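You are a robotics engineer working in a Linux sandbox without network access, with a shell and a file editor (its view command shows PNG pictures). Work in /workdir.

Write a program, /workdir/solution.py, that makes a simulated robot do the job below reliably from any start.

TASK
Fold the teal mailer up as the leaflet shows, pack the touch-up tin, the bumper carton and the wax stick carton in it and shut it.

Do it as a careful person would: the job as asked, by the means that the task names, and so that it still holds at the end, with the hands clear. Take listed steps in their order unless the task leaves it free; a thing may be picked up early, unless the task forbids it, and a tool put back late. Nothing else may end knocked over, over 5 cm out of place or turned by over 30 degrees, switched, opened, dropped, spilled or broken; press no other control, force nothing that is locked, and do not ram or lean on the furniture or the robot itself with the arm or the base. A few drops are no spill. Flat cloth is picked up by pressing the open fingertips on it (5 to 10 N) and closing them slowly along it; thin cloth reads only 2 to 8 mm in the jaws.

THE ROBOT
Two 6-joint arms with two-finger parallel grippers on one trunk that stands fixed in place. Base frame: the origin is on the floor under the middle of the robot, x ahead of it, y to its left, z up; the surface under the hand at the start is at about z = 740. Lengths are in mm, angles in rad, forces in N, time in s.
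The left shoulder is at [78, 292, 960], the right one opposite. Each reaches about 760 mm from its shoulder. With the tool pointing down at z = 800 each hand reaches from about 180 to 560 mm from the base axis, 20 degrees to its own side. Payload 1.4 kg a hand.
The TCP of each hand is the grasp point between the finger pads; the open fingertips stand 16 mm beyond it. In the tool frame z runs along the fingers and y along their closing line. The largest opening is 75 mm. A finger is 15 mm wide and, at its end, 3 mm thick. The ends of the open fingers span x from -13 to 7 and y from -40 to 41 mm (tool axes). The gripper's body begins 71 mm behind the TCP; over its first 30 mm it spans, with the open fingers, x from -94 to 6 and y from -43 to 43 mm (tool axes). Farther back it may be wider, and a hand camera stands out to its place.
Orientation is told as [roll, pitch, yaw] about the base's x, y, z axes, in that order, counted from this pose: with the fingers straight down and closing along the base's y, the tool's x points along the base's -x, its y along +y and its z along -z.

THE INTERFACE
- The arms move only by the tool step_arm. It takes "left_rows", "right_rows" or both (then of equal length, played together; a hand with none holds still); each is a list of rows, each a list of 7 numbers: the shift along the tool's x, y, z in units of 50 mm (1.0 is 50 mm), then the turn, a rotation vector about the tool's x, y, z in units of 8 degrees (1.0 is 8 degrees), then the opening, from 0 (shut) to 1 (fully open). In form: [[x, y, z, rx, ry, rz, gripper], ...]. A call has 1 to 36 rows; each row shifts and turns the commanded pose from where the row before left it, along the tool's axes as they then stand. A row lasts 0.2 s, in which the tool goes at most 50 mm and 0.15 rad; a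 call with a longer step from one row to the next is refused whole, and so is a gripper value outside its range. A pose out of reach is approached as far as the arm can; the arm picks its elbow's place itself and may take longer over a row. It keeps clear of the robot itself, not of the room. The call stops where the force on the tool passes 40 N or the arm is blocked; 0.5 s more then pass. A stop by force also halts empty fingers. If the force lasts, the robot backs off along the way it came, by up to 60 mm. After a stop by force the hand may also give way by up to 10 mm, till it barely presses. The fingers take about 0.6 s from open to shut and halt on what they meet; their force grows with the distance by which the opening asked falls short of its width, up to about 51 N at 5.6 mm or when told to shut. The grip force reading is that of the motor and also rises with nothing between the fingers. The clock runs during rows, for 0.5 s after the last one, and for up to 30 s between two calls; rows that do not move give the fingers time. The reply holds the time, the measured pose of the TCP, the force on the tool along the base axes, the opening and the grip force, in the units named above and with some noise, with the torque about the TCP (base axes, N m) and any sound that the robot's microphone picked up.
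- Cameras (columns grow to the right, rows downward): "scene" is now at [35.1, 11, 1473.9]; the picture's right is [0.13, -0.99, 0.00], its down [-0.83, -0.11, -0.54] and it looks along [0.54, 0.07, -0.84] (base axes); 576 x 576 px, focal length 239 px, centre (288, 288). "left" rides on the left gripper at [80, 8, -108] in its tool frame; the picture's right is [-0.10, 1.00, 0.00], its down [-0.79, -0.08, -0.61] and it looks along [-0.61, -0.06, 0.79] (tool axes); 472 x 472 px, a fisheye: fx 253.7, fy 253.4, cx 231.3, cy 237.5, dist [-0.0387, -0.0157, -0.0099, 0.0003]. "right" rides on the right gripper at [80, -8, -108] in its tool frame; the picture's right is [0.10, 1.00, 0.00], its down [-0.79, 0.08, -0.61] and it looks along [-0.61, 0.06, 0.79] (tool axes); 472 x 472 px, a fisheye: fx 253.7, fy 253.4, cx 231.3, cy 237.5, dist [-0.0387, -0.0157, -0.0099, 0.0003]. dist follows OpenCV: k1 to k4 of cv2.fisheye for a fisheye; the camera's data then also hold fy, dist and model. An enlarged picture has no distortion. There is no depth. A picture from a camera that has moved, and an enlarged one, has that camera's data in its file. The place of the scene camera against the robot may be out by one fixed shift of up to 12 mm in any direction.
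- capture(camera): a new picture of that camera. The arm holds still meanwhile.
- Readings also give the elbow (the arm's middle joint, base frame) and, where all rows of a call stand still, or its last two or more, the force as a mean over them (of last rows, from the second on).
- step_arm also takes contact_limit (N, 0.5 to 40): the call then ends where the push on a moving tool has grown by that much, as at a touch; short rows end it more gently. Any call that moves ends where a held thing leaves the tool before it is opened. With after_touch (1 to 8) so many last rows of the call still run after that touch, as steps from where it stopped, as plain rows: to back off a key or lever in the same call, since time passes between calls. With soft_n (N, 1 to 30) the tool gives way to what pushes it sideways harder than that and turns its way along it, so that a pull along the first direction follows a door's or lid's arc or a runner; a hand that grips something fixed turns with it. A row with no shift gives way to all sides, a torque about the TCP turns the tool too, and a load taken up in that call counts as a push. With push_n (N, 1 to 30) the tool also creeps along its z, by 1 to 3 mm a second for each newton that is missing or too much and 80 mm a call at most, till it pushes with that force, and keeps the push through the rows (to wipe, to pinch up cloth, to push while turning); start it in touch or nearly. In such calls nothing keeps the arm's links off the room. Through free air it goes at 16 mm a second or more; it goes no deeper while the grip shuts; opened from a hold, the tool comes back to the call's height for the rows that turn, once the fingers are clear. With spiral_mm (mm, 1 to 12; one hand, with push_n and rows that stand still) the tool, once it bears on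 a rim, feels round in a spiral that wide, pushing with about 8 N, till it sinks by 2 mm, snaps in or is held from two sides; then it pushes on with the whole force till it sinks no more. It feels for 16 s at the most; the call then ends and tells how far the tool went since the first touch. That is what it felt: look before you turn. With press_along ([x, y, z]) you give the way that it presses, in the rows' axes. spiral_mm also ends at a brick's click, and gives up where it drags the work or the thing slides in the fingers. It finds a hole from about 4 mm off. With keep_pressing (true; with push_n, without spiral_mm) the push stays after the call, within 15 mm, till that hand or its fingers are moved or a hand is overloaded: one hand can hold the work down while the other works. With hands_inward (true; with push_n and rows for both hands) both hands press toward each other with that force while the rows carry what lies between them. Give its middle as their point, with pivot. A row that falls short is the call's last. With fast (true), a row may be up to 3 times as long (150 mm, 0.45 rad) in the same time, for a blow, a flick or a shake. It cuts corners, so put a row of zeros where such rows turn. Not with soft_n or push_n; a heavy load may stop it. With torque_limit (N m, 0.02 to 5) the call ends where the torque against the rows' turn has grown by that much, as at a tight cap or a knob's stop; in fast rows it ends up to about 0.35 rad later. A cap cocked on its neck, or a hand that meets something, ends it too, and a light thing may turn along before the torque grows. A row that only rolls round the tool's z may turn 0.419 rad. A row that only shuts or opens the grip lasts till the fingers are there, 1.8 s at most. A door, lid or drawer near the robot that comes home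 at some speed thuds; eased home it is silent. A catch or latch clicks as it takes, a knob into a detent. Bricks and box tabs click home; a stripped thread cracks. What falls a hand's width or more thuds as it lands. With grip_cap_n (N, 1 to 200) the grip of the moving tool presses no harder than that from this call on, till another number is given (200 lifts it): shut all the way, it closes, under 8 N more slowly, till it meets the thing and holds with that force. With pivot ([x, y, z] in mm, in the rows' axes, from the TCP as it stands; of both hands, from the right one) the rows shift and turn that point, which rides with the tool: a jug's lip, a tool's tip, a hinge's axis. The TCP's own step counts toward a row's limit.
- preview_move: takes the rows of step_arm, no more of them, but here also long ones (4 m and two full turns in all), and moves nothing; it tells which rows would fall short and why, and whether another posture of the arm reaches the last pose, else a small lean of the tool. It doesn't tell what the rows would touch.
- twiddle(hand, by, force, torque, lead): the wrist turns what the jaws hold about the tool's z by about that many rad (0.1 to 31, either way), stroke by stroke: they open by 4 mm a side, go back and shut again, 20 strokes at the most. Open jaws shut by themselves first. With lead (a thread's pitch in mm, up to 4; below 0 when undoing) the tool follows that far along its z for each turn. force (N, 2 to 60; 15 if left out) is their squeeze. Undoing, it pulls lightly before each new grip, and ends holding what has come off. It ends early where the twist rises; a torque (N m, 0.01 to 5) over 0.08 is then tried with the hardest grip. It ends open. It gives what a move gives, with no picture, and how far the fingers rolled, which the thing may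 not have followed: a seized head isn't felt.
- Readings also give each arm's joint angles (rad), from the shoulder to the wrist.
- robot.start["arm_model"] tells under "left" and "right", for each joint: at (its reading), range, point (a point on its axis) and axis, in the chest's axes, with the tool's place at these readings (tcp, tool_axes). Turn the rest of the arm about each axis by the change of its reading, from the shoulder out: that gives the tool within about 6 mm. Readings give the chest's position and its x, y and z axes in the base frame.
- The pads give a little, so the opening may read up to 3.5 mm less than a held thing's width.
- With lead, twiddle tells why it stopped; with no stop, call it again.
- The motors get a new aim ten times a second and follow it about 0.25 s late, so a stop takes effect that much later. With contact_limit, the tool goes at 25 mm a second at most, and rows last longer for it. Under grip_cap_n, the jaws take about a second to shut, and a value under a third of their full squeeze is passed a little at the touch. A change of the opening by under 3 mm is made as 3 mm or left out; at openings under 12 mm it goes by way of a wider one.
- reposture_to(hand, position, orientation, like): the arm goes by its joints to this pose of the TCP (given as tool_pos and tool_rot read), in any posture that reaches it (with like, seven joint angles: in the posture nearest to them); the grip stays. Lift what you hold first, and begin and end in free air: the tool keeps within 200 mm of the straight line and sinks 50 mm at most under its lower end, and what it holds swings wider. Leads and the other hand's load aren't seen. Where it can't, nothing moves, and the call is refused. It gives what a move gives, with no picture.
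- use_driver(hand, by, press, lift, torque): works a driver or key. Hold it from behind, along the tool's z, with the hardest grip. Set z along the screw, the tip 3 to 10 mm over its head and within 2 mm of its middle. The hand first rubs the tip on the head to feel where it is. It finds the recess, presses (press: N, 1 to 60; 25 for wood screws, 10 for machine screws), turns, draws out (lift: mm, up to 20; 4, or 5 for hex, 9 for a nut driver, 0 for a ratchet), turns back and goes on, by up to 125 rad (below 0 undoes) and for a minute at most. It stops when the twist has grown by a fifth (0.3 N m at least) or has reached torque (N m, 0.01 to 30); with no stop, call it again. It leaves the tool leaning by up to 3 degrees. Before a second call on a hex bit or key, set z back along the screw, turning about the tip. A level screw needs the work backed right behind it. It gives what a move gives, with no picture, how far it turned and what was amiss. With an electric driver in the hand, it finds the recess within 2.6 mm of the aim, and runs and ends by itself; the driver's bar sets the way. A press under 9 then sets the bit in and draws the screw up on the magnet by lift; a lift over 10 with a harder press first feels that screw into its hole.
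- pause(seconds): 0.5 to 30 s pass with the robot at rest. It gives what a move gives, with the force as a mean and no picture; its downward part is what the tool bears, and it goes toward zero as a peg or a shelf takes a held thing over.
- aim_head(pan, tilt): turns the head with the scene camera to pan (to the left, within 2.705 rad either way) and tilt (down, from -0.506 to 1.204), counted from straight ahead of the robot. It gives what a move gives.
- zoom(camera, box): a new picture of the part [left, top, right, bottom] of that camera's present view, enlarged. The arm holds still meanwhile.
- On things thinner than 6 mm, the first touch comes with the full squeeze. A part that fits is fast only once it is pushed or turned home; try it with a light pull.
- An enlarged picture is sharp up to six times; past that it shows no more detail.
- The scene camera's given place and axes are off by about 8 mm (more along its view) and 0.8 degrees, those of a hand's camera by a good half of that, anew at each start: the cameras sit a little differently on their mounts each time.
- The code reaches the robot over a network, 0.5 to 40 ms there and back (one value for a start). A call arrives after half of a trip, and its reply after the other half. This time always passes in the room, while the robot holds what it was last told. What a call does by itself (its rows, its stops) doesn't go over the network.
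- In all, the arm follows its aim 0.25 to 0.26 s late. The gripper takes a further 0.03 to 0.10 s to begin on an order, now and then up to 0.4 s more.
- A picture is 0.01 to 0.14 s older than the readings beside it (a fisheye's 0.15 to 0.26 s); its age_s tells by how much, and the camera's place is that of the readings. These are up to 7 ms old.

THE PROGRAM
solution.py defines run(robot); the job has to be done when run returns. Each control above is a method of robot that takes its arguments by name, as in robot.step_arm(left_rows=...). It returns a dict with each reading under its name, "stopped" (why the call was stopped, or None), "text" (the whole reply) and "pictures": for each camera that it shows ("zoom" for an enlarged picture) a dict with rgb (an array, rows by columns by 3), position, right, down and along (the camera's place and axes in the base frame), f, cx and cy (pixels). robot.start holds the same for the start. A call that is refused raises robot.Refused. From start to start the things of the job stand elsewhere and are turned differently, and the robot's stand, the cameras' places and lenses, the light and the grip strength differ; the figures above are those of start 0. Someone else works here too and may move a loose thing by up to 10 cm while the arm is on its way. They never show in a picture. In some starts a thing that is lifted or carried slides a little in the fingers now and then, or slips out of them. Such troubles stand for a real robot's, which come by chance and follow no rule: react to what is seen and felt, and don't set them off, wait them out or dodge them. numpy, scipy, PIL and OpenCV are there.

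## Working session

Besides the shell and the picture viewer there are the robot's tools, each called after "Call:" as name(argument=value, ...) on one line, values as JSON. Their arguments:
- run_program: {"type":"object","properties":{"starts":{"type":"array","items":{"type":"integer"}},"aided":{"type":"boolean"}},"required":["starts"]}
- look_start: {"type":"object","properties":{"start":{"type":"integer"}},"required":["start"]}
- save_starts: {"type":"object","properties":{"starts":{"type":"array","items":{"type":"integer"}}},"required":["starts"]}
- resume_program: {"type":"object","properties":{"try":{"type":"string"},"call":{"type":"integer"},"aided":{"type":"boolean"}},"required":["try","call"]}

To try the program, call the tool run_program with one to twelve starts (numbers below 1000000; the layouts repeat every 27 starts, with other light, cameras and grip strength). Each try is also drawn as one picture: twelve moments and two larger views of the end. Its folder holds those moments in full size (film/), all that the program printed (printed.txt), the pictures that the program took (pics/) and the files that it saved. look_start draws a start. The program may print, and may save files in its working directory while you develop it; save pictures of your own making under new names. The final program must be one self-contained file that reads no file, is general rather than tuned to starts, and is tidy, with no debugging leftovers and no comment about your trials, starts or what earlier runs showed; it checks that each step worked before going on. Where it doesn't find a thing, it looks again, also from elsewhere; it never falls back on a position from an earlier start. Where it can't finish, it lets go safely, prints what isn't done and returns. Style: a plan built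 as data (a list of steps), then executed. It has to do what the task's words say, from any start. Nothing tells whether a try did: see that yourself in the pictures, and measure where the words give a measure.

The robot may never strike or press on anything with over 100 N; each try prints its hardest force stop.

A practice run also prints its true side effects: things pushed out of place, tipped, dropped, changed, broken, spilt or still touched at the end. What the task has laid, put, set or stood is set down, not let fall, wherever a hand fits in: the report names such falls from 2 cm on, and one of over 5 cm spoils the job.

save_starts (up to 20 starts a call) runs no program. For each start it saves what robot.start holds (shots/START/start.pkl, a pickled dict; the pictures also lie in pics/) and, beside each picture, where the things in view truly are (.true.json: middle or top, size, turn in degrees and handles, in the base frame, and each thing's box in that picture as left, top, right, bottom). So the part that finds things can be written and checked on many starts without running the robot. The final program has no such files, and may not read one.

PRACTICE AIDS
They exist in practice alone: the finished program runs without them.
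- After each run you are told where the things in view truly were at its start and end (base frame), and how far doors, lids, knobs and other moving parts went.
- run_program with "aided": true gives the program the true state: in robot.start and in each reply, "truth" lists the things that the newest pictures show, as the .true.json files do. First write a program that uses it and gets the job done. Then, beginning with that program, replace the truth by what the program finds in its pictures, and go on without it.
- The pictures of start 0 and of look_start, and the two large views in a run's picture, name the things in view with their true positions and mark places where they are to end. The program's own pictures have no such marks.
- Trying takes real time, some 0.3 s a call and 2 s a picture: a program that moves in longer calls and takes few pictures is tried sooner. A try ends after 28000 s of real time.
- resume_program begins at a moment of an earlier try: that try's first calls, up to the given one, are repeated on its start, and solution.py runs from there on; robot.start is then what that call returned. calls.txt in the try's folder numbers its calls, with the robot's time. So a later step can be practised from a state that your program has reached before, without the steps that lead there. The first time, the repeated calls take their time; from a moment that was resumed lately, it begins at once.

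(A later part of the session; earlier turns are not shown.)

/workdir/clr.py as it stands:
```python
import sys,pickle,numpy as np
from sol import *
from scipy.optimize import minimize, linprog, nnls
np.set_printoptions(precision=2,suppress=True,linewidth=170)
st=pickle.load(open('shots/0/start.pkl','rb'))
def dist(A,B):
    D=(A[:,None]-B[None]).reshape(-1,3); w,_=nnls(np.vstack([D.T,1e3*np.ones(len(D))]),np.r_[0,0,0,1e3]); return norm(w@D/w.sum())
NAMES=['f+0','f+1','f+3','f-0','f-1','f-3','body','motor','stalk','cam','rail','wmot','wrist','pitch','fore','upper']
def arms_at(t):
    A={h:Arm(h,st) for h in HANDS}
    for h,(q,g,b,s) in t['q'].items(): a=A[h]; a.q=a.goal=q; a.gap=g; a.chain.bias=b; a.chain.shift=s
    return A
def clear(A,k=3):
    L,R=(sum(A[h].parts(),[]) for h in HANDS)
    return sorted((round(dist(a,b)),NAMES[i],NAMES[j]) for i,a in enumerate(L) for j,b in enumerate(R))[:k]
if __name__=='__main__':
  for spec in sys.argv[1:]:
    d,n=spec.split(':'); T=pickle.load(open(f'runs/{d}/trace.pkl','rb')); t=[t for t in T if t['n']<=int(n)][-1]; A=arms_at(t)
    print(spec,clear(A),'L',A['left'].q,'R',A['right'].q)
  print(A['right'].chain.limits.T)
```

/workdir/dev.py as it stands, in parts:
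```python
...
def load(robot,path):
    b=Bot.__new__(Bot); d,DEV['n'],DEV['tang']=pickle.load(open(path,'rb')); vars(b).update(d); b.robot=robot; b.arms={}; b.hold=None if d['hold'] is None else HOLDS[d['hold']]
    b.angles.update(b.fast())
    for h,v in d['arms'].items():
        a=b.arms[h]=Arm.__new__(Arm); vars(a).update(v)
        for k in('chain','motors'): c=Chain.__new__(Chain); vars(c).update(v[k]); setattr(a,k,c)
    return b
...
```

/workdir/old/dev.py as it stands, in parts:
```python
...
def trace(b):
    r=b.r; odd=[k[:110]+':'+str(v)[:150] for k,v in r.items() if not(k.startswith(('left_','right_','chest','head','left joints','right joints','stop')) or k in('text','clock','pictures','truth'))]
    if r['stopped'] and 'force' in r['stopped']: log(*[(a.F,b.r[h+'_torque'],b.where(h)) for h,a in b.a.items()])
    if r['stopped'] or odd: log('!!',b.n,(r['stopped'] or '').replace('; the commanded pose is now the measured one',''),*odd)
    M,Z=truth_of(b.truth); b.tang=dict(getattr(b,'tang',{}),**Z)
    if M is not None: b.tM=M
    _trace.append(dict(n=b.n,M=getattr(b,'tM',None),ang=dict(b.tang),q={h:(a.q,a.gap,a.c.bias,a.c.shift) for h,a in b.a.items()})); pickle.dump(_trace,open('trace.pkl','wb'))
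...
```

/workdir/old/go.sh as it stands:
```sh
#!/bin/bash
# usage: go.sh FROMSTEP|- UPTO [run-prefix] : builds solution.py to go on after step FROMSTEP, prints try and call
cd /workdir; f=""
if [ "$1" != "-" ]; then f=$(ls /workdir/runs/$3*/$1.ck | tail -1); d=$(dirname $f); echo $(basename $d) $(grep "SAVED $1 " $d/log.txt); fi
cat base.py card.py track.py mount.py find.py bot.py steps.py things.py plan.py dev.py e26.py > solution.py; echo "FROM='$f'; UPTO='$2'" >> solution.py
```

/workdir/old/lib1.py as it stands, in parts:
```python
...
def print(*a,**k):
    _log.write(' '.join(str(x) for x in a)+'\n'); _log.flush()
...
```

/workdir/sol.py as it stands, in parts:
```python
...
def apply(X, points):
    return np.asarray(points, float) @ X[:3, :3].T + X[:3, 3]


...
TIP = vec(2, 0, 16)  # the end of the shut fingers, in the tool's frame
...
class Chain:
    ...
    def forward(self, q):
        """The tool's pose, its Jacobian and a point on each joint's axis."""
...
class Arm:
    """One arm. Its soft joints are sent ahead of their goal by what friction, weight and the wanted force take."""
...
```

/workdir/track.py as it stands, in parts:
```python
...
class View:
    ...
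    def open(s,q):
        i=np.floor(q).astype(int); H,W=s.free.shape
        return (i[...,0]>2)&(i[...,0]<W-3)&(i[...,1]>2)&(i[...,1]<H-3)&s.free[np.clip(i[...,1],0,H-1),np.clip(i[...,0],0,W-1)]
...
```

```bash
cd /workdir; grep -h "turn_side:34" runs/117*/log.txt runs/106*/log.txt | sed 's/.*| //' | paste - - | column -t | head -20; grep -n "^399\|^ *399" runs/117_start57/calls.txt | cut -c1-600; ls runs/117_start57 | head -50 | tr '\n' ' '; python - <<'E'
import pickle,sys,numpy as np
sys.path.insert(0,'/workdir')
from clr import *
for run,calls in (('117_start55',(570,586,600,601,603,604,606)),('117_start58',(549,570,576,646,670,676,677,678))):
    T=pickle.load(open(f'/workdir/runs/{run}/trace.pkl','rb')); a=Arm('left',st)
    for t in T:
        if t['n'] in calls:
            q,gap,b,s=t['q']['left']; a.chain.bias,a.chain.shift=b,s
            print(run,t['n'],apply(inv(t['M'])@a.chain.forward(q)[0],TIP).round(1))
E
```

```text
399:399 713.9 s step_arm
0.ck 1.ck 10.ck 11.ck 12.ck 13.ck 14.ck 15.ck 16.ck 17.ck 18.ck 19.ck 2.ck 20.ck 21.ck 22.ck 23.ck 24.ck 25.ck 26.ck 27.ck 28.ck 3.ck 4.ck 5.ck 6.ck 7.ck 8.ck 9.ck calls.txt f008b.jpg f008t.jpg f008w.jpg f034b.jpg f036b.jpg f046b.jpg f051w.jpg f053w.jpg f063w.jpg f072b.jpg f072t.jpg f072w.jpg f413b.jpg f413t.jpg f413w.jpg f471.jpg f471b.jpg f471t.jpg f471w.jpg f475t.jpg 117_start55 570 [-98.5 -27.5  72.6]
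117_start55 586 [-101.1  -26.    72.9]
117_start55 600 [-99.4 -26.3  72.9]
117_start55 601 [-99.5 -26.2  72.9]
117_start55 603 [-99.5 -26.3  72.8]
117_start55 604 [-100.1  -26.4   72.4]
117_start55 606 [-100.6  -26.3   71.9]
117_start58 549 [-103.9  -19.3   69. ]
117_start58 570 [-105.7  -18.3   69.1]
117_start58 576 [-126.4  -53.4   47. ]
117_start58 646 [-101.9  -18.4   73. ]
117_start58 670 [-102.3  -18.9   73.1]
117_start58 677 [-101.8  -18.9   73.2]
117_start58 678 [-102.   -18.8   73. ]bash: column: command not found
```

```bash
cd /workdir; ls; wc -l src/*.py dev.py; cat go.sh; cat ed.py
```

```text
balls.npy
base.py
bot.py
card.py
clr.py
coll.pkl
dev.py
ed.py
find.py
geo.py
go.sh
last.sh
mont.py
mount.py
old
pics
plan.py
runs
shots
sol.py
solution.py
src
start0
steps.py
stp.sh
sum.sh
tc.py
things.py
tops.sh
track.py
   133 src/1_geometry.py
   116 src/2_mailer.py
   337 src/3_vision.py
   405 src/4_robot.py
   528 src/5_folding.py
   400 src/6_things.py
   171 src/7_plan.py
   107 dev.py
  2197 total
#!/bin/bash
# usage: go.sh FROMSTEP|- UPTO [run-prefix] [shake list] : builds solution.py to go on after step number FROMSTEP, prints try and call; go.sh final
cd /workdir; f=""; cat src/*.py > solution.py; [ "$1" = final ] && exit
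if [ "$1" != "-" ]; then f=$(ls /workdir/runs/$3*/$1.ck | tail -1); d=$(dirname $f); echo $(basename $d) $(grep "SAVED $1 " $d/log.txt | tail -1); fi
cat dev.py >> solution.py; echo "FROM='$f'; UPTO=$2; SHAKE=[$4]" >> solution.py
import sys
def sub(f,a,b,n=1):
    p='/workdir/src/'+[x for x in __import__('os').listdir('/workdir/src') if x.startswith(str(f))][0]; s=open(p).read()
    if s.count(a)!=n: print('!!! MISMATCH',f,s.count(a),a[:70]); return
    open(p,'w').write(s.replace(a,b))
def fn(f,name,new):
    """replace a top-level def/class (or method if name starts with 4 spaces)"""
    import re,os
    p='/workdir/src/'+[x for x in os.listdir('/workdir/src') if x.startswith(str(f))][0]; s=open(p).read()
    ind=' '*(len(name)-len(name.lstrip())); m=re.search(r'^'+ind+r'(def|class) '+name.strip()+r'\b.*?(?=\n+'+(r' {0,4}' if ind else '')+r'[^\s)]|\n*\Z)',s,re.S|re.M)
    if not m: print('!!! NO',name); return
    open(p,'w').write(s[:m.start()]+new.strip('\n')+s[m.end():])
```

```bash
cd /workdir; cat src/1_geometry.py src/2_mailer.py
```

```text
"""Folds the teal mailer, packs the tin and the two cartons in it and shuts it.

The mailer is modelled as stiff panels joined by creases. Fitting that model to the teal outline in a picture gives
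the mailer's place, the angles of its creases and the errors of the arm that carries the camera. One hand holds the
mailer while the other bends a panel past its goal, so that it springs back to a right angle. PLAN, at the end, lists
the steps and the check of each; after trouble the robot lets go, looks afresh and repeats what is not done.

Lengths are in mm, forces in N and angles in degrees (joint angles in rad). The mailer's frame has its origin under
the middle of the base, with u to the right, v towards the lid and z up. Moves are written for the right hand; the
left hand takes their mirror image.
"""
import contextlib
import itertools
import math
import re
from collections import Counter, namedtuple

import cv2
import numpy as np
from numpy.linalg import inv, norm
from scipy.linalg import block_diag
from scipy.ndimage import binary_propagation, map_coordinates
from scipy.optimize import least_squares
from scipy.spatial.transform import Rotation

DEG = np.pi / 180
TABLE = 740
HANDS = ('left', 'right')
SIDE = {'left': -1, 'right': 1}
OTHER = {'left': 'right', 'right': 'left'}


class Trouble(Exception):
    """A step has not gone as planned."""


# ---- Geometry ----

DOWNWARD = np.diag([-1., 1., -1.])  # the tool's axes when it points straight down


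def vec(*values):
    return np.array(values, float)


def cos_sin(angle):
    return vec(math.cos(angle * DEG), math.sin(angle * DEG))


def wrap(angle):
    return (angle + 180) % 360 - 180


def sweep(start, end, count):
    """`count` even steps from `start`, which is left out, to `end`."""
    return np.linspace(start, end, count + 1)[1:]


def mirror(hand):
    return vec(SIDE[hand], 1, 1)


def skew(a):
    return np.array([[0, -a[2], a[1]], [a[2], 0, -a[0]], [-a[1], a[0], 0]])


def rotation(rotvec):
    angle = norm(rotvec)
    K = skew(rotvec / max(angle, 1e-12))
    return np.eye(3) + math.sin(angle) * K + (1 - math.cos(angle)) * K @ K


def rotvec_of(X):
    return Rotation.from_matrix(X[:3, :3]).as_rotvec()


def turn(axis, angle):
    return rotation(np.eye(3)['xyz'.index(axis)] * angle * DEG)


def from_axes(axes):
    """The rotation that is nearest to three rounded axes."""
    return Rotation.from_matrix(np.array(axes, float).T).as_matrix()


def aim(camera, lean=0, towards=0):
    """A tool orientation: its camera stands at one azimuth, and its fingers lean from straight down towards another."""
    c, s = cos_sin(towards)
    return rotation(vec(s, -c, 0) * lean * DEG) @ turn('z', camera - 180) @ DOWNWARD


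def pose(R=np.eye(3), p=(0, 0, 0)):
    X = np.eye(4)
    X[:3, :3], X[:3, 3] = R, p
    return X


def apply(X, points):
    return np.asarray(points, float) @ X[:3, :3].T + X[:3, 3]


def blend(X, Y, t):
    return pose(X[:3, :3] @ rotation(t * rotvec_of(inv(X) @ Y)), X[:3, 3] + t * (Y[:3, 3] - X[:3, 3]))


def flat(x, y, yaw):
    """The pose of something that lies on the table."""
    return pose(turn('z', yaw), (x, y, TABLE))


def yaw_of(X):
    return math.atan2(X[1, 0], X[0, 0]) / DEG


def close(X, Y, distance, angle):
    return norm(X[:2, 3] - Y[:2, 3]) < distance and abs(wrap(yaw_of(X) - yaw_of(Y))) < angle


def cuboid(xs, ys, zs):
    return np.array(list(itertools.product(xs, ys, zs)), float)


def cylinder(a, b, radius, sides=8):
    a, b = vec(*a), vec(*b)
    axis = (b - a) / norm(b - a)
    e = np.cross(axis, (.3, .5, .8))
    ring = np.array([cos_sin(360 * i / sides) for i in range(sides)]) @ (e, np.cross(axis, e)) * radius / norm(e)
    return np.vstack([a + ring, b + ring])


DESK = flat(0, 0, -90)  # the table in front of the robot, with axes like those of a mailer that lies square to it


# ---- The mailer ----

Panel = namedtuple('Panel', 'parent crease outward outline')
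HALF_CARD = 1.35  # half the card's thickness


def mirrored(outline):
    return [(-u, v) for u, v in outline[::-1]]


def blank():
    """The panels as they lie in the flat blank: each has a point on its crease and the direction from there into it."""
    def both(outline):
        return outline + mirrored(outline)

    notch = [(6, -116), (10, -120), (11, -125.3)]
    corner = [(88, 276), (86, 285.5), (81, 292.5), (74, 296.5), (66, 298)]
    tabs = [(247.5, -42), (251, -40), (251, -20), (247.5, -18), (247.5, 18), (251, 20), (251, 40), (247.5, 42)]
    curve = [(100, 128.8), (110, 132.6), (120, 138.3), (130, 146.8), (140, 157.5)]
    panels = {
        'base': Panel(None, (0, 0), (0, 1), both([(103.4, -56.4), (103.4, 56.5)])),
        'front': Panel('base', (0, -56.4), (0, -1), [(0, -114.5)] + both(notch + [(100, -125.3), (100, -56.4)])),
        'back': Panel('base', (0, 56.5), (0, 1), both([(100, 56.5), (100, 125.5)])),
        'lid': Panel('back', (0, 125.5), (0, 1), both([(92.4, 125.5), (92.4, 235)])),
        'tuck': Panel('lid', (0, 235), (0, 1), both([(88, 235)] + corner)),
    }
    right_side = (
        ('front ear', 'front', [(100, -123.5), (129, -121.5), (153, -107), (153, -64), (149.5, -60.3), (100, -60.3)]),
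        ('back ear', 'back', [(100, 60.3), (149.5, 60.3), (153, 64), (153, 107), (129, 121.5), (100, 123.5)]),
        ('outer', 'base', [(103.4, -57), (110, -58), (172.2, -58), (172.2, 58), (110, 58), (103.4, 57)]),
        ('top', 'outer', [(172.2, -56), (179.2, -54), (179.2, 54), (172.2, 56)]),
        ('inner', 'top', [(179.2, -54), (247.5, -51), *tabs, (247.5, 51), (179.2, 54)]),
        ('wing', 'lid', [(92.4, 128), *curve, (152.5, 174), (152.5, 207.5), (92.4, 229)]),
    )
    for hand, side in SIDE.items():
        for name, parent, outline in right_side:
            panels[f'{hand} {name}'] = Panel(parent if parent in panels else f'{hand} {parent}',
                                             (side * outline[0][0], 0), (side, 0),
                                             outline if side > 0 else mirrored(outline))
    return panels


PANELS = blank()
CREASES = list(PANELS)[1:]  # a crease has the name of the panel beyond it
CORNERS = {name: np.array([(u, v, 0) for u, v in panel.outline], float) for name, panel in PANELS.items()}
OUTLINE = np.vstack(list(CORNERS.values()))
SLOTS = [np.array([(95, 18), (100, 18), (100, 42), (95, 42)]) * (su, sv) for su in (1, -1) for sv in (1, -1)]


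def sided(hand, values):
    """Completes names such as 'wing' with the hand's side."""
    return {name if name in PANELS else f'{hand} {name}': x for name, x in values.items()}


def crease_axis(name):
    u, v = PANELS[name].outward
    return vec(v, -u, 0)


def fold(angles):
    """For each panel, the pose that takes its points from the flat blank into the folded mailer."""
    poses = {'base': pose(p=(0, 0, HALF_CARD))}
    for name in CREASES:
        R, point = rotation(crease_axis(name) * angles.get(name, 0) * DEG), vec(*PANELS[name].crease, 0)
        poses[name] = poses[PANELS[name].parent] @ pose(R, point - R @ point)
    return poses


def hangs_on(name, crease):
    return name == crease or name != 'base' and hangs_on(PANELS[name].parent, crease)


def raster(name):
    """A panel's area in the flat blank, on a grid of 1 mm."""
    corners = np.round((CORNERS[name][:, :2] + 310) * 8).astype(np.int32)
    return cv2.fillPoly(np.zeros((620, 620), np.uint8), [corners], 1, shift=3)


def cell(points):
    index = np.clip(points[..., :2] + 310.5, 0, 619).astype(int)
    return index[..., 1], index[..., 0]


def rim_points():
    """Points along the panels' edges and the slots, each with the number of its panel and its outward normal."""
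    rows = []
    for number, (name, panel) in enumerate(PANELS.items()):
        for loop, sign in [(np.array(panel.outline), 1)] + [(slot, -1) for slot in SLOTS if name == 'base']:
            ends = np.roll(loop, -1, 0)
            sign *= np.sign(np.sum(loop[:, 0] * ends[:, 1] - loop[:, 1] * ends[:, 0]))
            for a, b in zip(loop, ends):
                length = norm(b - a)
                along, count = (b - a) / length, max(1, int((length - 3) / 4)) * (length >= 6)
                for i in range(count):
                    u, v = a + along * ((i + .5) / count * (length - 3) + 1.5)
                    if not (abs(u) > 246 and 16 < abs(v) < 44):  # the tabs vanish in the slots
                        rows.append((number, u, v, 0, sign * along[1], -sign * along[0], 0))
    rows = np.array(rows)
    return rows[:, 0].astype(int), rows[:, 1:4], rows[:, 4:]


MOVED_BY = np.array([[hangs_on(name, crease) for crease in CREASES] for name in PANELS])
AREAS = np.array([raster(name) for name in PANELS])
RIM_PANEL, RIM_POINT, RIM_NORMAL = rim_points()
RIM_IS_CUT = ~AREAS.any(0)[cell(RIM_POINT + 1.6 * RIM_NORMAL)] | (np.abs(RIM_POINT[:, :2]) < (101, 45)).all(1)


def ray_hits(poses, points):
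    """For each panel and each ray from the origin through a point: the share of the way at which they meet, or inf."""
    into = inv(poses)
    origin, ray = into[:, None, :3, 3], np.einsum('kij,nj->kni', into[:, :3, :3], points)
    share = -origin[..., 2] / (ray[..., 2] + 1e-12)
    on_panel = AREAS[(np.arange(len(poses))[:, None], *cell(origin + share[..., None] * ray))] > 0
    return np.where(on_panel & (share > 0), share, np.inf)
```

```bash
cd /workdir; cat src/4_robot.py
```

```text
# ---- The arms ----

TIP = vec(2, 0, 16)  # the end of the shut fingers, in the tool's frame
OPEN = 75
FINGERTIP = vec(5.3, 39, 14.6)  # the corner of an open finger that the hand's camera sees, and its outlines in pixels
FINGERTIP_OUTLINES = {-1: [(-19, 27), (-2.2, 1.3), (0, 0), (2.4, 1.5), (6.7, 17), (7.2, 40)],
                      1: [(0, 40), (-2.9, 8), (-2.3, 1.5), (0, 0), (2.3, 1.3), (22, 28.5)]}


class Chain:
    """The kinematics of an arm, with errors of its joints' readings (`bias`) and of its place (`shift`)."""

    def __init__(self, model, chest):
        self.joints = [i for i, (low, high) in enumerate(model['range']) if high > low]
        self.zero, self.limits, points, axes = (np.array(model[key])[self.joints]
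                                                for key in ('at', 'range', 'point', 'axis'))
        self.points, self.axes = points + chest, axes / norm(axes, axis=1)[:, None]
        self.tool = pose(from_axes(model['tool_axes']), np.add(model['tcp'], chest))
        self.comfortable = self.limits[:, 0] + vec(3, 3, 27, 3, 3, 3) * DEG, self.limits[:, 1] - 3 * DEG
        self.bias, self.shift = np.zeros(6), np.zeros(3)

    def forward(self, q):
        """The tool's pose, its Jacobian and a point on each joint's axis."""
        X, axes, points = pose(p=self.shift), [], []
        for axis, point, angle in zip(self.axes, self.points, q + self.bias - self.zero):
            axes.append(X[:3, :3] @ axis)
            points.append(apply(X, point))
            R = rotation(axis * angle)
            X = X @ pose(R, point - R @ point)
        X, axes, points = X @ self.tool, np.array(axes), np.array(points)
        return X, np.vstack([np.cross(axes, X[:3, 3] - points).T, axes.T]), points

    def inverse(self, goal, q, tip=(0, 0, 0), limited=True):
        """Joint angles for a pose and the error left. Out of reach, the point `tip` keeps its place and the tool leans."""
        low, high = self.comfortable if limited else (q - 9, q + 9)
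        q, weights = np.clip(q, low, high), vec(1, 1, 1, 40, 40, 40)
        for _ in range(60):
            X, J, _ = self.forward(q)
            error = np.r_[apply(goal, tip) - apply(X, tip), rotvec_of(goal @ inv(X))]
            J = np.vstack([J[:3] - skew(X[:3, :3] @ tip) @ J[3:], J[3:]]) * weights[:, None]
            for _ in range(4):
                step = np.linalg.solve(J.T @ J + np.eye(6), J.T @ (weights * error))
                stuck = (q <= low) & (step < 0) | (q >= high) & (step > 0)
                if not stuck.any():
                    break
                J[:, stuck] = 0
            q = np.clip(q + step * min(1, .3 / (np.abs(step).max() + 1e-12)), low, high)
            if np.abs(step).max() < 1e-4:
                break
        return q, norm(np.r_[error[:3], error[3:] / DEG])


def hand_parts(hand, gap):
    """The gripper as convex bodies in the tool's frame."""
    side = -SIDE[hand]
    sections = [cuboid(xs, (gap / 2, gap / 2 + thickness), (z,)) for xs, thickness, z in
                (((-2, 5), 3, 16), ((-32, 6), 10, -28), ((-62, 6), 24, -57), ((-82, 6), 24, -57), ((-82, 6), 24, -71))]
    fingers = [np.vstack(sections[k:k + 2]) * (1, sign, 1) for sign in (1, -1) for k in (0, 1, 3)]
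    body = [cuboid((-88, 5), (-43, 43), (-68, -88)), cylinder((-43.5, 0, -88), (-43.5, 0, -190), 29)]
    camera = [cylinder((-20, 0, -132), (85, 8 * side, -118), 6, 4),
              cuboid((-12, 12), (-12, 12), (-24, 0)) @ turn('y', -37.7).T + (80, 8 * side, -108)]
    return fingers + body, camera + [cuboid((-94, -65), (-13, 13), (-85, -112))]


class Way:
    """A waypoint of the right hand; the left hand takes its mirror image.

    The tool's point `tip` goes to `at`, by `step` in a row at most. There the tool has the orientation `R` and the
    opening `gap` (None: as before) and exerts `force`, and the card's `creases` should have the given angles.
    """

    def __init__(self, at, R, gap=None, force=(0, 0, 0), tip=TIP, creases=None, step=25):
        self.at, self.R, self.gap, self.force, self.tip = vec(*at), R, gap, vec(*force), vec(*tip)
        self.creases, self.step = creases or {}, step

    def moved(self, shift, step=25):
        return Way(self.at + shift, self.R, self.gap, tip=self.tip, step=step)

    def of(self, hand):
        """The pose of the tip, the tip in the tool's frame and the force, for this hand."""
        across, tool = mirror(hand), vec(1, SIDE[hand], 1)
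        return pose(across[:, None] * self.R * tool, self.at * across), self.tip * tool, self.force * across


class Arm:
    """One arm. Its soft joints are sent ahead of their goal by what friction, weight and the wanted force take."""

    STIFFNESS = vec(80, 80, 80, 12, 10, 10) * 1000  # N mm per rad

    def __init__(self, hand, start):
        self.hand, side = hand, -SIDE[hand]
        self.motors, self.chain = (Chain(start['arm_model'][hand], start['chest position']) for _ in range(2))
        self.mount = pose(from_axes([(-.097 * side, .995, 0), (-.787, -.077 * side, -.612), (-.609, -.06 * side, .791)]),
                          (80, 8 * side, -108))
        self.calibrated = False
        self.read(start)
        self.home = self.goal = self.q
        self.sent, self.opening, self.tip = self.now, self.gap, TIP
        self.lead, self.load = np.zeros(6), np.zeros(3)

    @property
    def now(self):
        return self.chain.forward(self.q)[0]

    @property
    def wanted(self):
        return self.chain.forward(self.goal)[0]

    def read(self, reply):
        R = Rotation.from_euler('xyz', reply[f'{self.hand}_tool_rot']).as_matrix() @ DOWNWARD
        rough = np.array(reply[f'{self.hand}_joint angles'])[self.motors.joints]
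        self.q = self.motors.inverse(pose(R, reply[f'{self.hand}_tool_pos']), rough, limited=False)[0]
        self.gap = reply[f'{self.hand}_finger_gap']

    def lag(self):
        """How far each joint trails its command when it turns down and when it turns up."""
        X, J, points = self.chain.forward(self.goal)
        torque = np.zeros(6)
        for centre, mass, n in ((apply(X, (-35, 0, -110)), 1, 6), (points[3], .6, 3), (points[2], .9, 2)):
            torque[:n] += mass * 9.81e-3 * np.sum(np.cross(centre - points, (0, 0, -1)) * J[3:].T, 1)[:n]
        friction = vec(8.2, 6.7, 9.4, 13.6, 14.7, 14.3) + vec(0, 2.6, 2.3, 7.7, 15.8, 0) * np.abs(torque)
        sag = vec(0, .6, .3, 3.5, 11.4, 0) * torque
        return (-friction - sag) / 1000, (friction - sag) / 1000

    def command(self):
        """The pose and the opening to send for the present goal."""
        X, J, _ = self.chain.forward(self.goal)
        torque = J.T @ np.r_[self.load, np.cross(X[:3, :3] @ self.tip, self.load)]
        q = np.clip(self.goal + self.lead + torque / self.STIFFNESS, *(self.chain.limits + (.01, -.01)).T)
        return self.motors.forward(q)[0], self.opening

    def follow(self, X):
        """Takes a pose as the new goal and gives its command."""
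        before, self.goal = self.goal, self.chain.inverse(X, self.goal, self.tip)[0]
        (low, high), lead = self.lag(), self.lead + 8 * (self.goal - before)
        self.lead = np.where(self.goal > before, np.minimum(lead, high), np.maximum(lead, low))
        return self.command()

    def trim(self):
        """Gives a command that makes up for what the joints still miss of their goal."""
        error, (low, high) = self.goal - self.q, self.lag()
        lead = np.select([error > .0012, error < -.0012],
                         [np.maximum(self.lead + error, high), np.minimum(self.lead + error, low)], self.lead)
        self.lead = np.clip(lead, 2 * low, 2 * high)
        return self.command()

    def halt(self):
        """Takes the place where the arm has stopped as its goal."""
        self.goal, self.load = self.q, np.zeros(3)
        self.lead = self.motors.inverse(self.sent, self.q, limited=False)[0] - self.q

    def parts(self, q=None, gap=None):
        """The arm as convex bodies: those that its own camera sees, and the others, with the upper arm last."""
        X, J, points = self.chain.forward(self.q if q is None else q)
        seen, unseen = ([apply(X, part) for part in parts] for parts in hand_parts(self.hand, self.gap if gap is None else gap))
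        wrist, pitch_axis, yaw_axis = apply(X, (-43.5, 0, -185)), J[3:, 3], J[3:, 4]
        out = yaw_axis * np.sign((wrist - points[3]) @ yaw_axis)
        return seen, unseen + [cylinder(wrist + 32 * out, wrist + 92 * out, 36) + 6 * X[:3, 2],
                               cylinder(wrist - 45 * out, wrist + 45 * out, 25),
                               cylinder(points[3] - 33 * pitch_axis, points[3] + 33 * pitch_axis, 33),
                               cylinder(points[2], points[3], 30), cylinder(points[1], points[2], 35)]

    def parts_at(self, way, frame):
        """The corners of the forearm and hand at a waypoint; None if that is out of reach or too near the stand."""
        X, tip, _ = way.of(self.hand)
        q, error = self.chain.inverse(frame @ X @ pose(p=-tip), self.home, tip)
        corners = np.vstack(sum(self.parts(q, OPEN), [])[:-1])
        return corners if error < 1 and not ((corners[:, 0] < 197) & (corners[:, 2] < 920)).any() else None

    def calibrate(self, picture):
        """Corrects the camera's place on the hand by where it shows the open fingertips."""
        view, side = View(picture, self.mount), -SIDE[self.hand]
        shade = np.log(cv2.GaussianBlur(view.rgb[..., 1].astype(np.float32), (0, 0), .6) + 10)
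        tips, pixels, clearness = np.array([FINGERTIP * (1, sign, 1) for sign in (-1, 1)]), [], []
        for sign, pixel in zip((-1, 1), view.pixels(tips)):
            points, normals = [], []
            for a, b in itertools.pairwise(np.array(FINGERTIP_OUTLINES[sign * side]) * (side, 1)):
                count = int(min(norm(b - a) / 2 + 3, 10))
                points += [a + (b - a) * (i + .5) / count for i in range(count)]
                normals += [(b - a)[::-1] * (side, -side) / norm(b - a)] * count
            for span, step in ((20, 1), (1, .1)):
                trials = pixel + np.array(list(itertools.product(np.arange(-span, span + .01, step), repeat=2)))
                edge = trials[:, None] + points
                score = np.clip(view.sample(shade, edge + normals) - view.sample(shade, edge - normals), -.2, .9).mean(1)
                pixel = trials[score.argmax()]
            pixels.append(pixel)
            clearness.append(score.max())
        fit = least_squares(lambda shift: (view.pixels(tips - shift) - pixels).ravel(), np.zeros(3))
        if min(clearness) > .25 and np.abs(fit.fun).max() < 1.5:
            self.mount, self.calibrated = pose(p=fit.x) @ self.mount, True


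# ---- The robot and what it knows ----

class Bot:
    """Moves and looks. A Kalman filter holds the errors of the mailer's place (3) and of each arm (6 joints, 3 shifts)."""

    def __init__(self, robot):
        self.robot = robot
        self.arms = {hand: Arm(hand, robot.start) for hand in HANDS}
        for hand, arm in self.arms.items():
            arm.calibrate(robot.start['pictures'][hand])
        self.head_error = np.eye(4)
        self.errors = np.zeros(21)
        self.covariance = np.diag(np.r_[1, 1, .01, np.tile(np.r_[vec(.7, 1, 1, 3, 3, 4) * DEG, 6, 4, 3], 2)] ** 2)
        self.mailer, self.angles = None, dict.fromkeys(CREASES, 0.)
        self.site = None  # where the mailer is to lie
        self.near_limit = self.far_limit = None  # the table is known to be free between these distances
        self.items, self.packed, self.latched = {}, set(), set()
        self.hold = self.carried = None
        self.clicks = 0

    def where(self, hand):
        """The hand's tip in the mailer's frame, in the right hand's terms."""
        arm = self.arms[hand]
        return apply(inv(self.mailer) @ arm.now, arm.tip) * mirror(hand)

    def miss(self, hand, frame=None):
        """How far the hand's tip is from its goal, in the right hand's terms."""
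        arm, frame = self.arms[hand], self.mailer if frame is None else frame
        return (apply(arm.now, arm.tip) - apply(arm.wanted, arm.tip)) @ frame[:3, :3] * mirror(hand)

    def angle(self, hand, crease):
        return self.angles[crease if crease in PANELS else f'{hand} {crease}']

    def shape(self, hand, panel, **creases):
        """The pose of a panel in the right hand's terms, with some creases at other angles than now."""
        name, = sided(hand, {panel: None})
        flip = pose(np.diag(mirror(hand)))
        return flip @ fold({**self.angles, **sided(hand, creases)})[name] @ flip

    def take(self, reply):
        self.clicks += str(reply.get('heard')).count('click')
        for arm in self.arms.values():
            arm.read(reply)

    def wait(self, seconds):
        self.take(self.robot.pause(seconds=seconds))

    def go(self, hand, *ways, **how):
        """Moves one hand, or 'both' alike, through waypoints."""
        self.move({h: ways for h in HANDS if hand in (h, 'both')}, **how)

    def move(self, paths, frame=None, settle=1, trim=0, **options):
        """Moves the hands through their waypoints in step, rests for `settle` rows and trims up to `trim` times."""
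        frame, commands = self.mailer if frame is None else frame, {hand: [] for hand in paths}
        for ways in zip(*paths.values()):
            legs, rows = [], 1
            for hand, way in zip(paths, ways):
                arm = self.arms[hand]
                X, arm.tip, force = way.of(hand)
                start, end = arm.wanted @ pose(p=arm.tip), frame @ X
                rows = max(rows, math.ceil(norm(end[:3, 3] - start[:3, 3]) / way.step - .01),
                           math.ceil(norm(rotvec_of(inv(start) @ end)) / DEG / 6 - .01))
                legs.append((arm, start, end, arm.opening if way.gap is None else way.gap, frame[:3, :3] @ force))
                self.angles.update(sided(hand, way.creases))
            for arm, start, end, gap, force in legs:
                for t, opening, load in zip(sweep(0, 1, rows), sweep(arm.opening, gap, rows), sweep(arm.load, force, rows)):
                    arm.opening, arm.load = opening, load
                    commands[arm.hand].append(arm.follow(blend(start, end, t) @ pose(p=-arm.tip)))
        self.send({hand: rows + rows[-1:] * settle for hand, rows in commands.items()}, **options)
        for _ in range(trim):
            if astray := [hand for hand in paths if norm(self.miss(hand, frame)) > 1]:
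                self.send({hand: [self.arms[hand].trim()] * 2 for hand in astray})

    def send(self, commands, **options):
        """Plays equally long lists of commanded poses and openings, as rows that the robot accepts."""
        done, count = 0, len(next(iter(commands.values())))
        while done < count:
            rows, sent, numbers = {h: [] for h in commands}, {h: [self.arms[h].sent] for h in commands}, []
            while done < count and len(numbers) < 36:
                moves = {hand: inv(sent[hand][-1]) @ commands[hand][done][0] for hand in commands}
                parts = math.ceil(max(max(norm(X[:3, 3]) / 49, norm(rotvec_of(X)) / .148, .1) for X in moves.values()))
                for hand, X in moves.items():
                    shift, twist = X[:3, 3] / parts, rotvec_of(X) / parts
                    sent[hand].append(sent[hand][-1] @ pose(rotation(twist), shift))
                    rows[hand].append(np.r_[shift / 50, twist / (8 * DEG), np.clip(commands[hand][done][1] / OPEN, 0, 1)].tolist())
                numbers.append(done)
                done += parts == 1
            reply = self.robot.step_arm(**{f'{hand}_rows': x for hand, x in rows.items()}, **options)
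            self.take(reply)
            stop, fell_short = reply['stopped'] or '', self.note_sent(reply, sent)
            if 'left the tool' in stop:  # card that springs from the fingers ends a call too
                done = min(numbers[int(re.search(r'row (\d+)', stop)[1]) - 1] + 1, count - 1)
            elif stop or fell_short:
                for hand, arm in self.arms.items():
                    if hand in commands or f'({hand} hand)' in stop:
                        arm.halt()
                raise Trouble('a hand was held up')

    def note_sent(self, reply, sent):
        """Keeps track of the pose that each arm was last told; true if a row fell short."""
        reports = {hand: re.search(r'row (\d+):.*?short by ([\d.]+) mm and ([\d.]+) rad',
                                   reply.get(f'{hand} hand out of reach, approached as far as the arm can', ''))
                   for hand in sent}
        last = min(int(report[1]) if report else len(sent[hand]) - 1 for hand, report in reports.items())
        for hand, report in reports.items():
            arm, (before, after) = self.arms[hand], sent[hand][last - 1:last + 1]
            if report and int(report[1]) == last:
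                shift, twist = norm(after[:3, 3] - before[:3, 3]), norm(rotvec_of(inv(before) @ after)) + 1e-9
                missing = float(report[2]) / shift if shift > 100 * twist else float(report[3]) / twist
                after = blend(before, after, max(1 - missing, 0))
            arm.sent = after
        for hand, arm in self.arms.items():
            if reply['stopped'] and (hand in sent or f'({hand} hand)' in reply['stopped']):
                arm.sent = arm.motors.forward(arm.q)[0]
        return any(reports.values())

    def reposture(self, hand, way, frame):
        """Sends an arm to a waypoint by its joints; whatever stopped it before, its command is then known again."""
        arm = self.arms[hand]
        X, arm.tip, arm.load = way.of(hand)
        arm.goal = arm.chain.inverse(frame @ X @ pose(p=-arm.tip), arm.home, arm.tip)[0]
        arm.lead = np.mean(arm.lag(), 0)
        sent, like = arm.command()[0], np.zeros(7)
        like[arm.motors.joints] = arm.goal
        orientation = Rotation.from_matrix(sent[:3, :3] @ DOWNWARD).as_euler('xyz')
        self.take(self.robot.reposture_to(hand=hand, position=sent[:3, 3].tolist(), orientation=orientation.tolist(),
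                                          like=like.tolist()))
        arm.sent = sent

    def view(self, hand):
        """A new picture from a hand's camera."""
        arm, picture = self.arms[hand], self.robot.capture(camera=hand)['pictures'][hand]
        if not arm.calibrated and arm.gap > OPEN - 1:
            arm.calibrate(picture)
        return View(picture, arm.now @ arm.mount, sum(self.arms[OTHER[hand]].parts(), []), arm.parts()[0])

    def head_view(self, centre, half_width):
        """A new enlarged picture from the head, of so many pixels to either side of a point."""
        whole = self.robot.capture(camera='scene')['pictures']['scene']
        u, v = View(whole, self.head_error @ camera_pose(whole)).pixels(centre)
        box = np.clip([u - half_width, v - half_width, u + half_width, v + half_width], 0, len(whole['rgb']))
        picture = self.robot.zoom(camera='scene', box=box.tolist())['pictures']['zoom']
        parts = [part for arm in self.arms.values() for part in sum(arm.parts(), [])]
        return View(picture, self.head_error @ camera_pose(picture), parts)

    def align_head(self, view):
        """Corrects the head camera's pose by where it shows the mailer."""
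        fit = refine(view, inv(view.pose) @ self.mailer, np.diag(np.repeat([12, DEG], 3) ** 2), self.angles, self.slack())
        if agreement(fit) > .45:
            corrected = self.mailer @ inv(fit.pose)
            self.head_error, view.pose = corrected @ inv(view.pose) @ self.head_error, corrected

    def slack(self):
        return {name: .5 if abs(angle) < 1 else 1 if name in self.fast() else 3 for name, angle in self.angles.items()}

    def fast(self):
        """The creases that latched side walls hold fast, with their angles."""
        held = {'outer': 90, 'top': 81, 'inner': 99, 'front ear': 90, 'back ear': 90, 'front': 89.5, 'back': 89}
        return {name: angle for hand in self.latched for name, angle in sided(hand, held).items()}

    def doubt(self, distance, angle):
        self.covariance[:3, :3] += np.diag(vec(distance, distance, angle * DEG) ** 2)

    def place(self, mailer):
        """Takes a rough pose for the mailer and forgets the last one."""
        self.mailer, self.covariance[:3], self.covariance[:, :3] = mailer, 0, 0
        self.doubt(15, 2)

    def look(self, hand, loose=(), moved=1.5):
        """Looks at the mailer with a hand's camera, and searches round it if it is not as expected."""
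        if not self.observe(hand, self.view(hand), loose, moved, enough=.6):
            view, expected = self.view(hand), self.mailer
            found = search(view, self.angles, expected, 130, 30)
            if not self.observe(hand, view, loose, 2 * moved, start=found) or not close(self.mailer, expected, 25, 8):
                raise Trouble('the mailer is not as expected')

    def observe(self, hand, view, loose=(), moved=1.5, start=None, enough=.45):
        """Corrects the mailer's place, its creases and the arm's errors by a picture; false if they do not fit it.

        `loose` tells by how many degrees some creases may be off, and `moved` how far the mailer may have slid.
        """
        arm, slack = self.arms[hand], {**self.slack(), **sided(hand, dict(loose))}
        own = slice(3, 12) if hand == 'left' else slice(12, 21)
        self.doubt(moved, moved / 3)
        tool, J, _ = arm.chain.forward(arm.q)
        back = view.pose[:3, :3].T

        def twist_about(point):
            return np.block([[back, -back @ skew(view.pose[:3, 3] - point)], [0 * back, back]])

        H = np.zeros((6, 21))
        H[:, :3] = twist_about(self.mailer[:3, 3])[:, [0, 1, 5]]
        H[:, own] = -twist_about(tool[:3, 3]) @ np.c_[J, np.eye(6, 3)]
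        backlash = twist_about(apply(tool, TIP)) * np.repeat([1.3, .4 * DEG], 3)
        spread = H @ self.covariance @ H.T + backlash @ backlash.T
        fit = best_fit(view, self.mailer, spread, self.angles, slack, start)
        if agreement(fit) < enough:
            return False
        gain = self.covariance @ H.T @ inv(spread)
        change = gain @ fit.twist
        self.covariance -= gain @ (spread - fit.covariance) @ gain.T
        self.errors += change
        self.mailer = flat(*(self.mailer[:2, 3] + change[:2]), yaw_of(self.mailer) + change[2] / DEG)
        for each, part in zip(self.arms.values(), change[3:].reshape(2, 9)):
            each.chain.bias, each.chain.shift = each.chain.bias + part[:6], each.chain.shift + part[6:]
        # Whatever the filter leaves unexplained is taken up by the shift, so that the tip is right where it is now.
        arm.chain.shift = self.errors[own][6:].copy()
        arm.chain.shift += apply(self.mailer @ inv(arm.mount @ fit.pose), arm.tip) - apply(arm.now, arm.tip)
        self.angles.update({name: fit.angles[name] for name in CREASES
                            if slack[name] > 1 and fit.spread[name] < .7 * slack[name]})
        return True
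```

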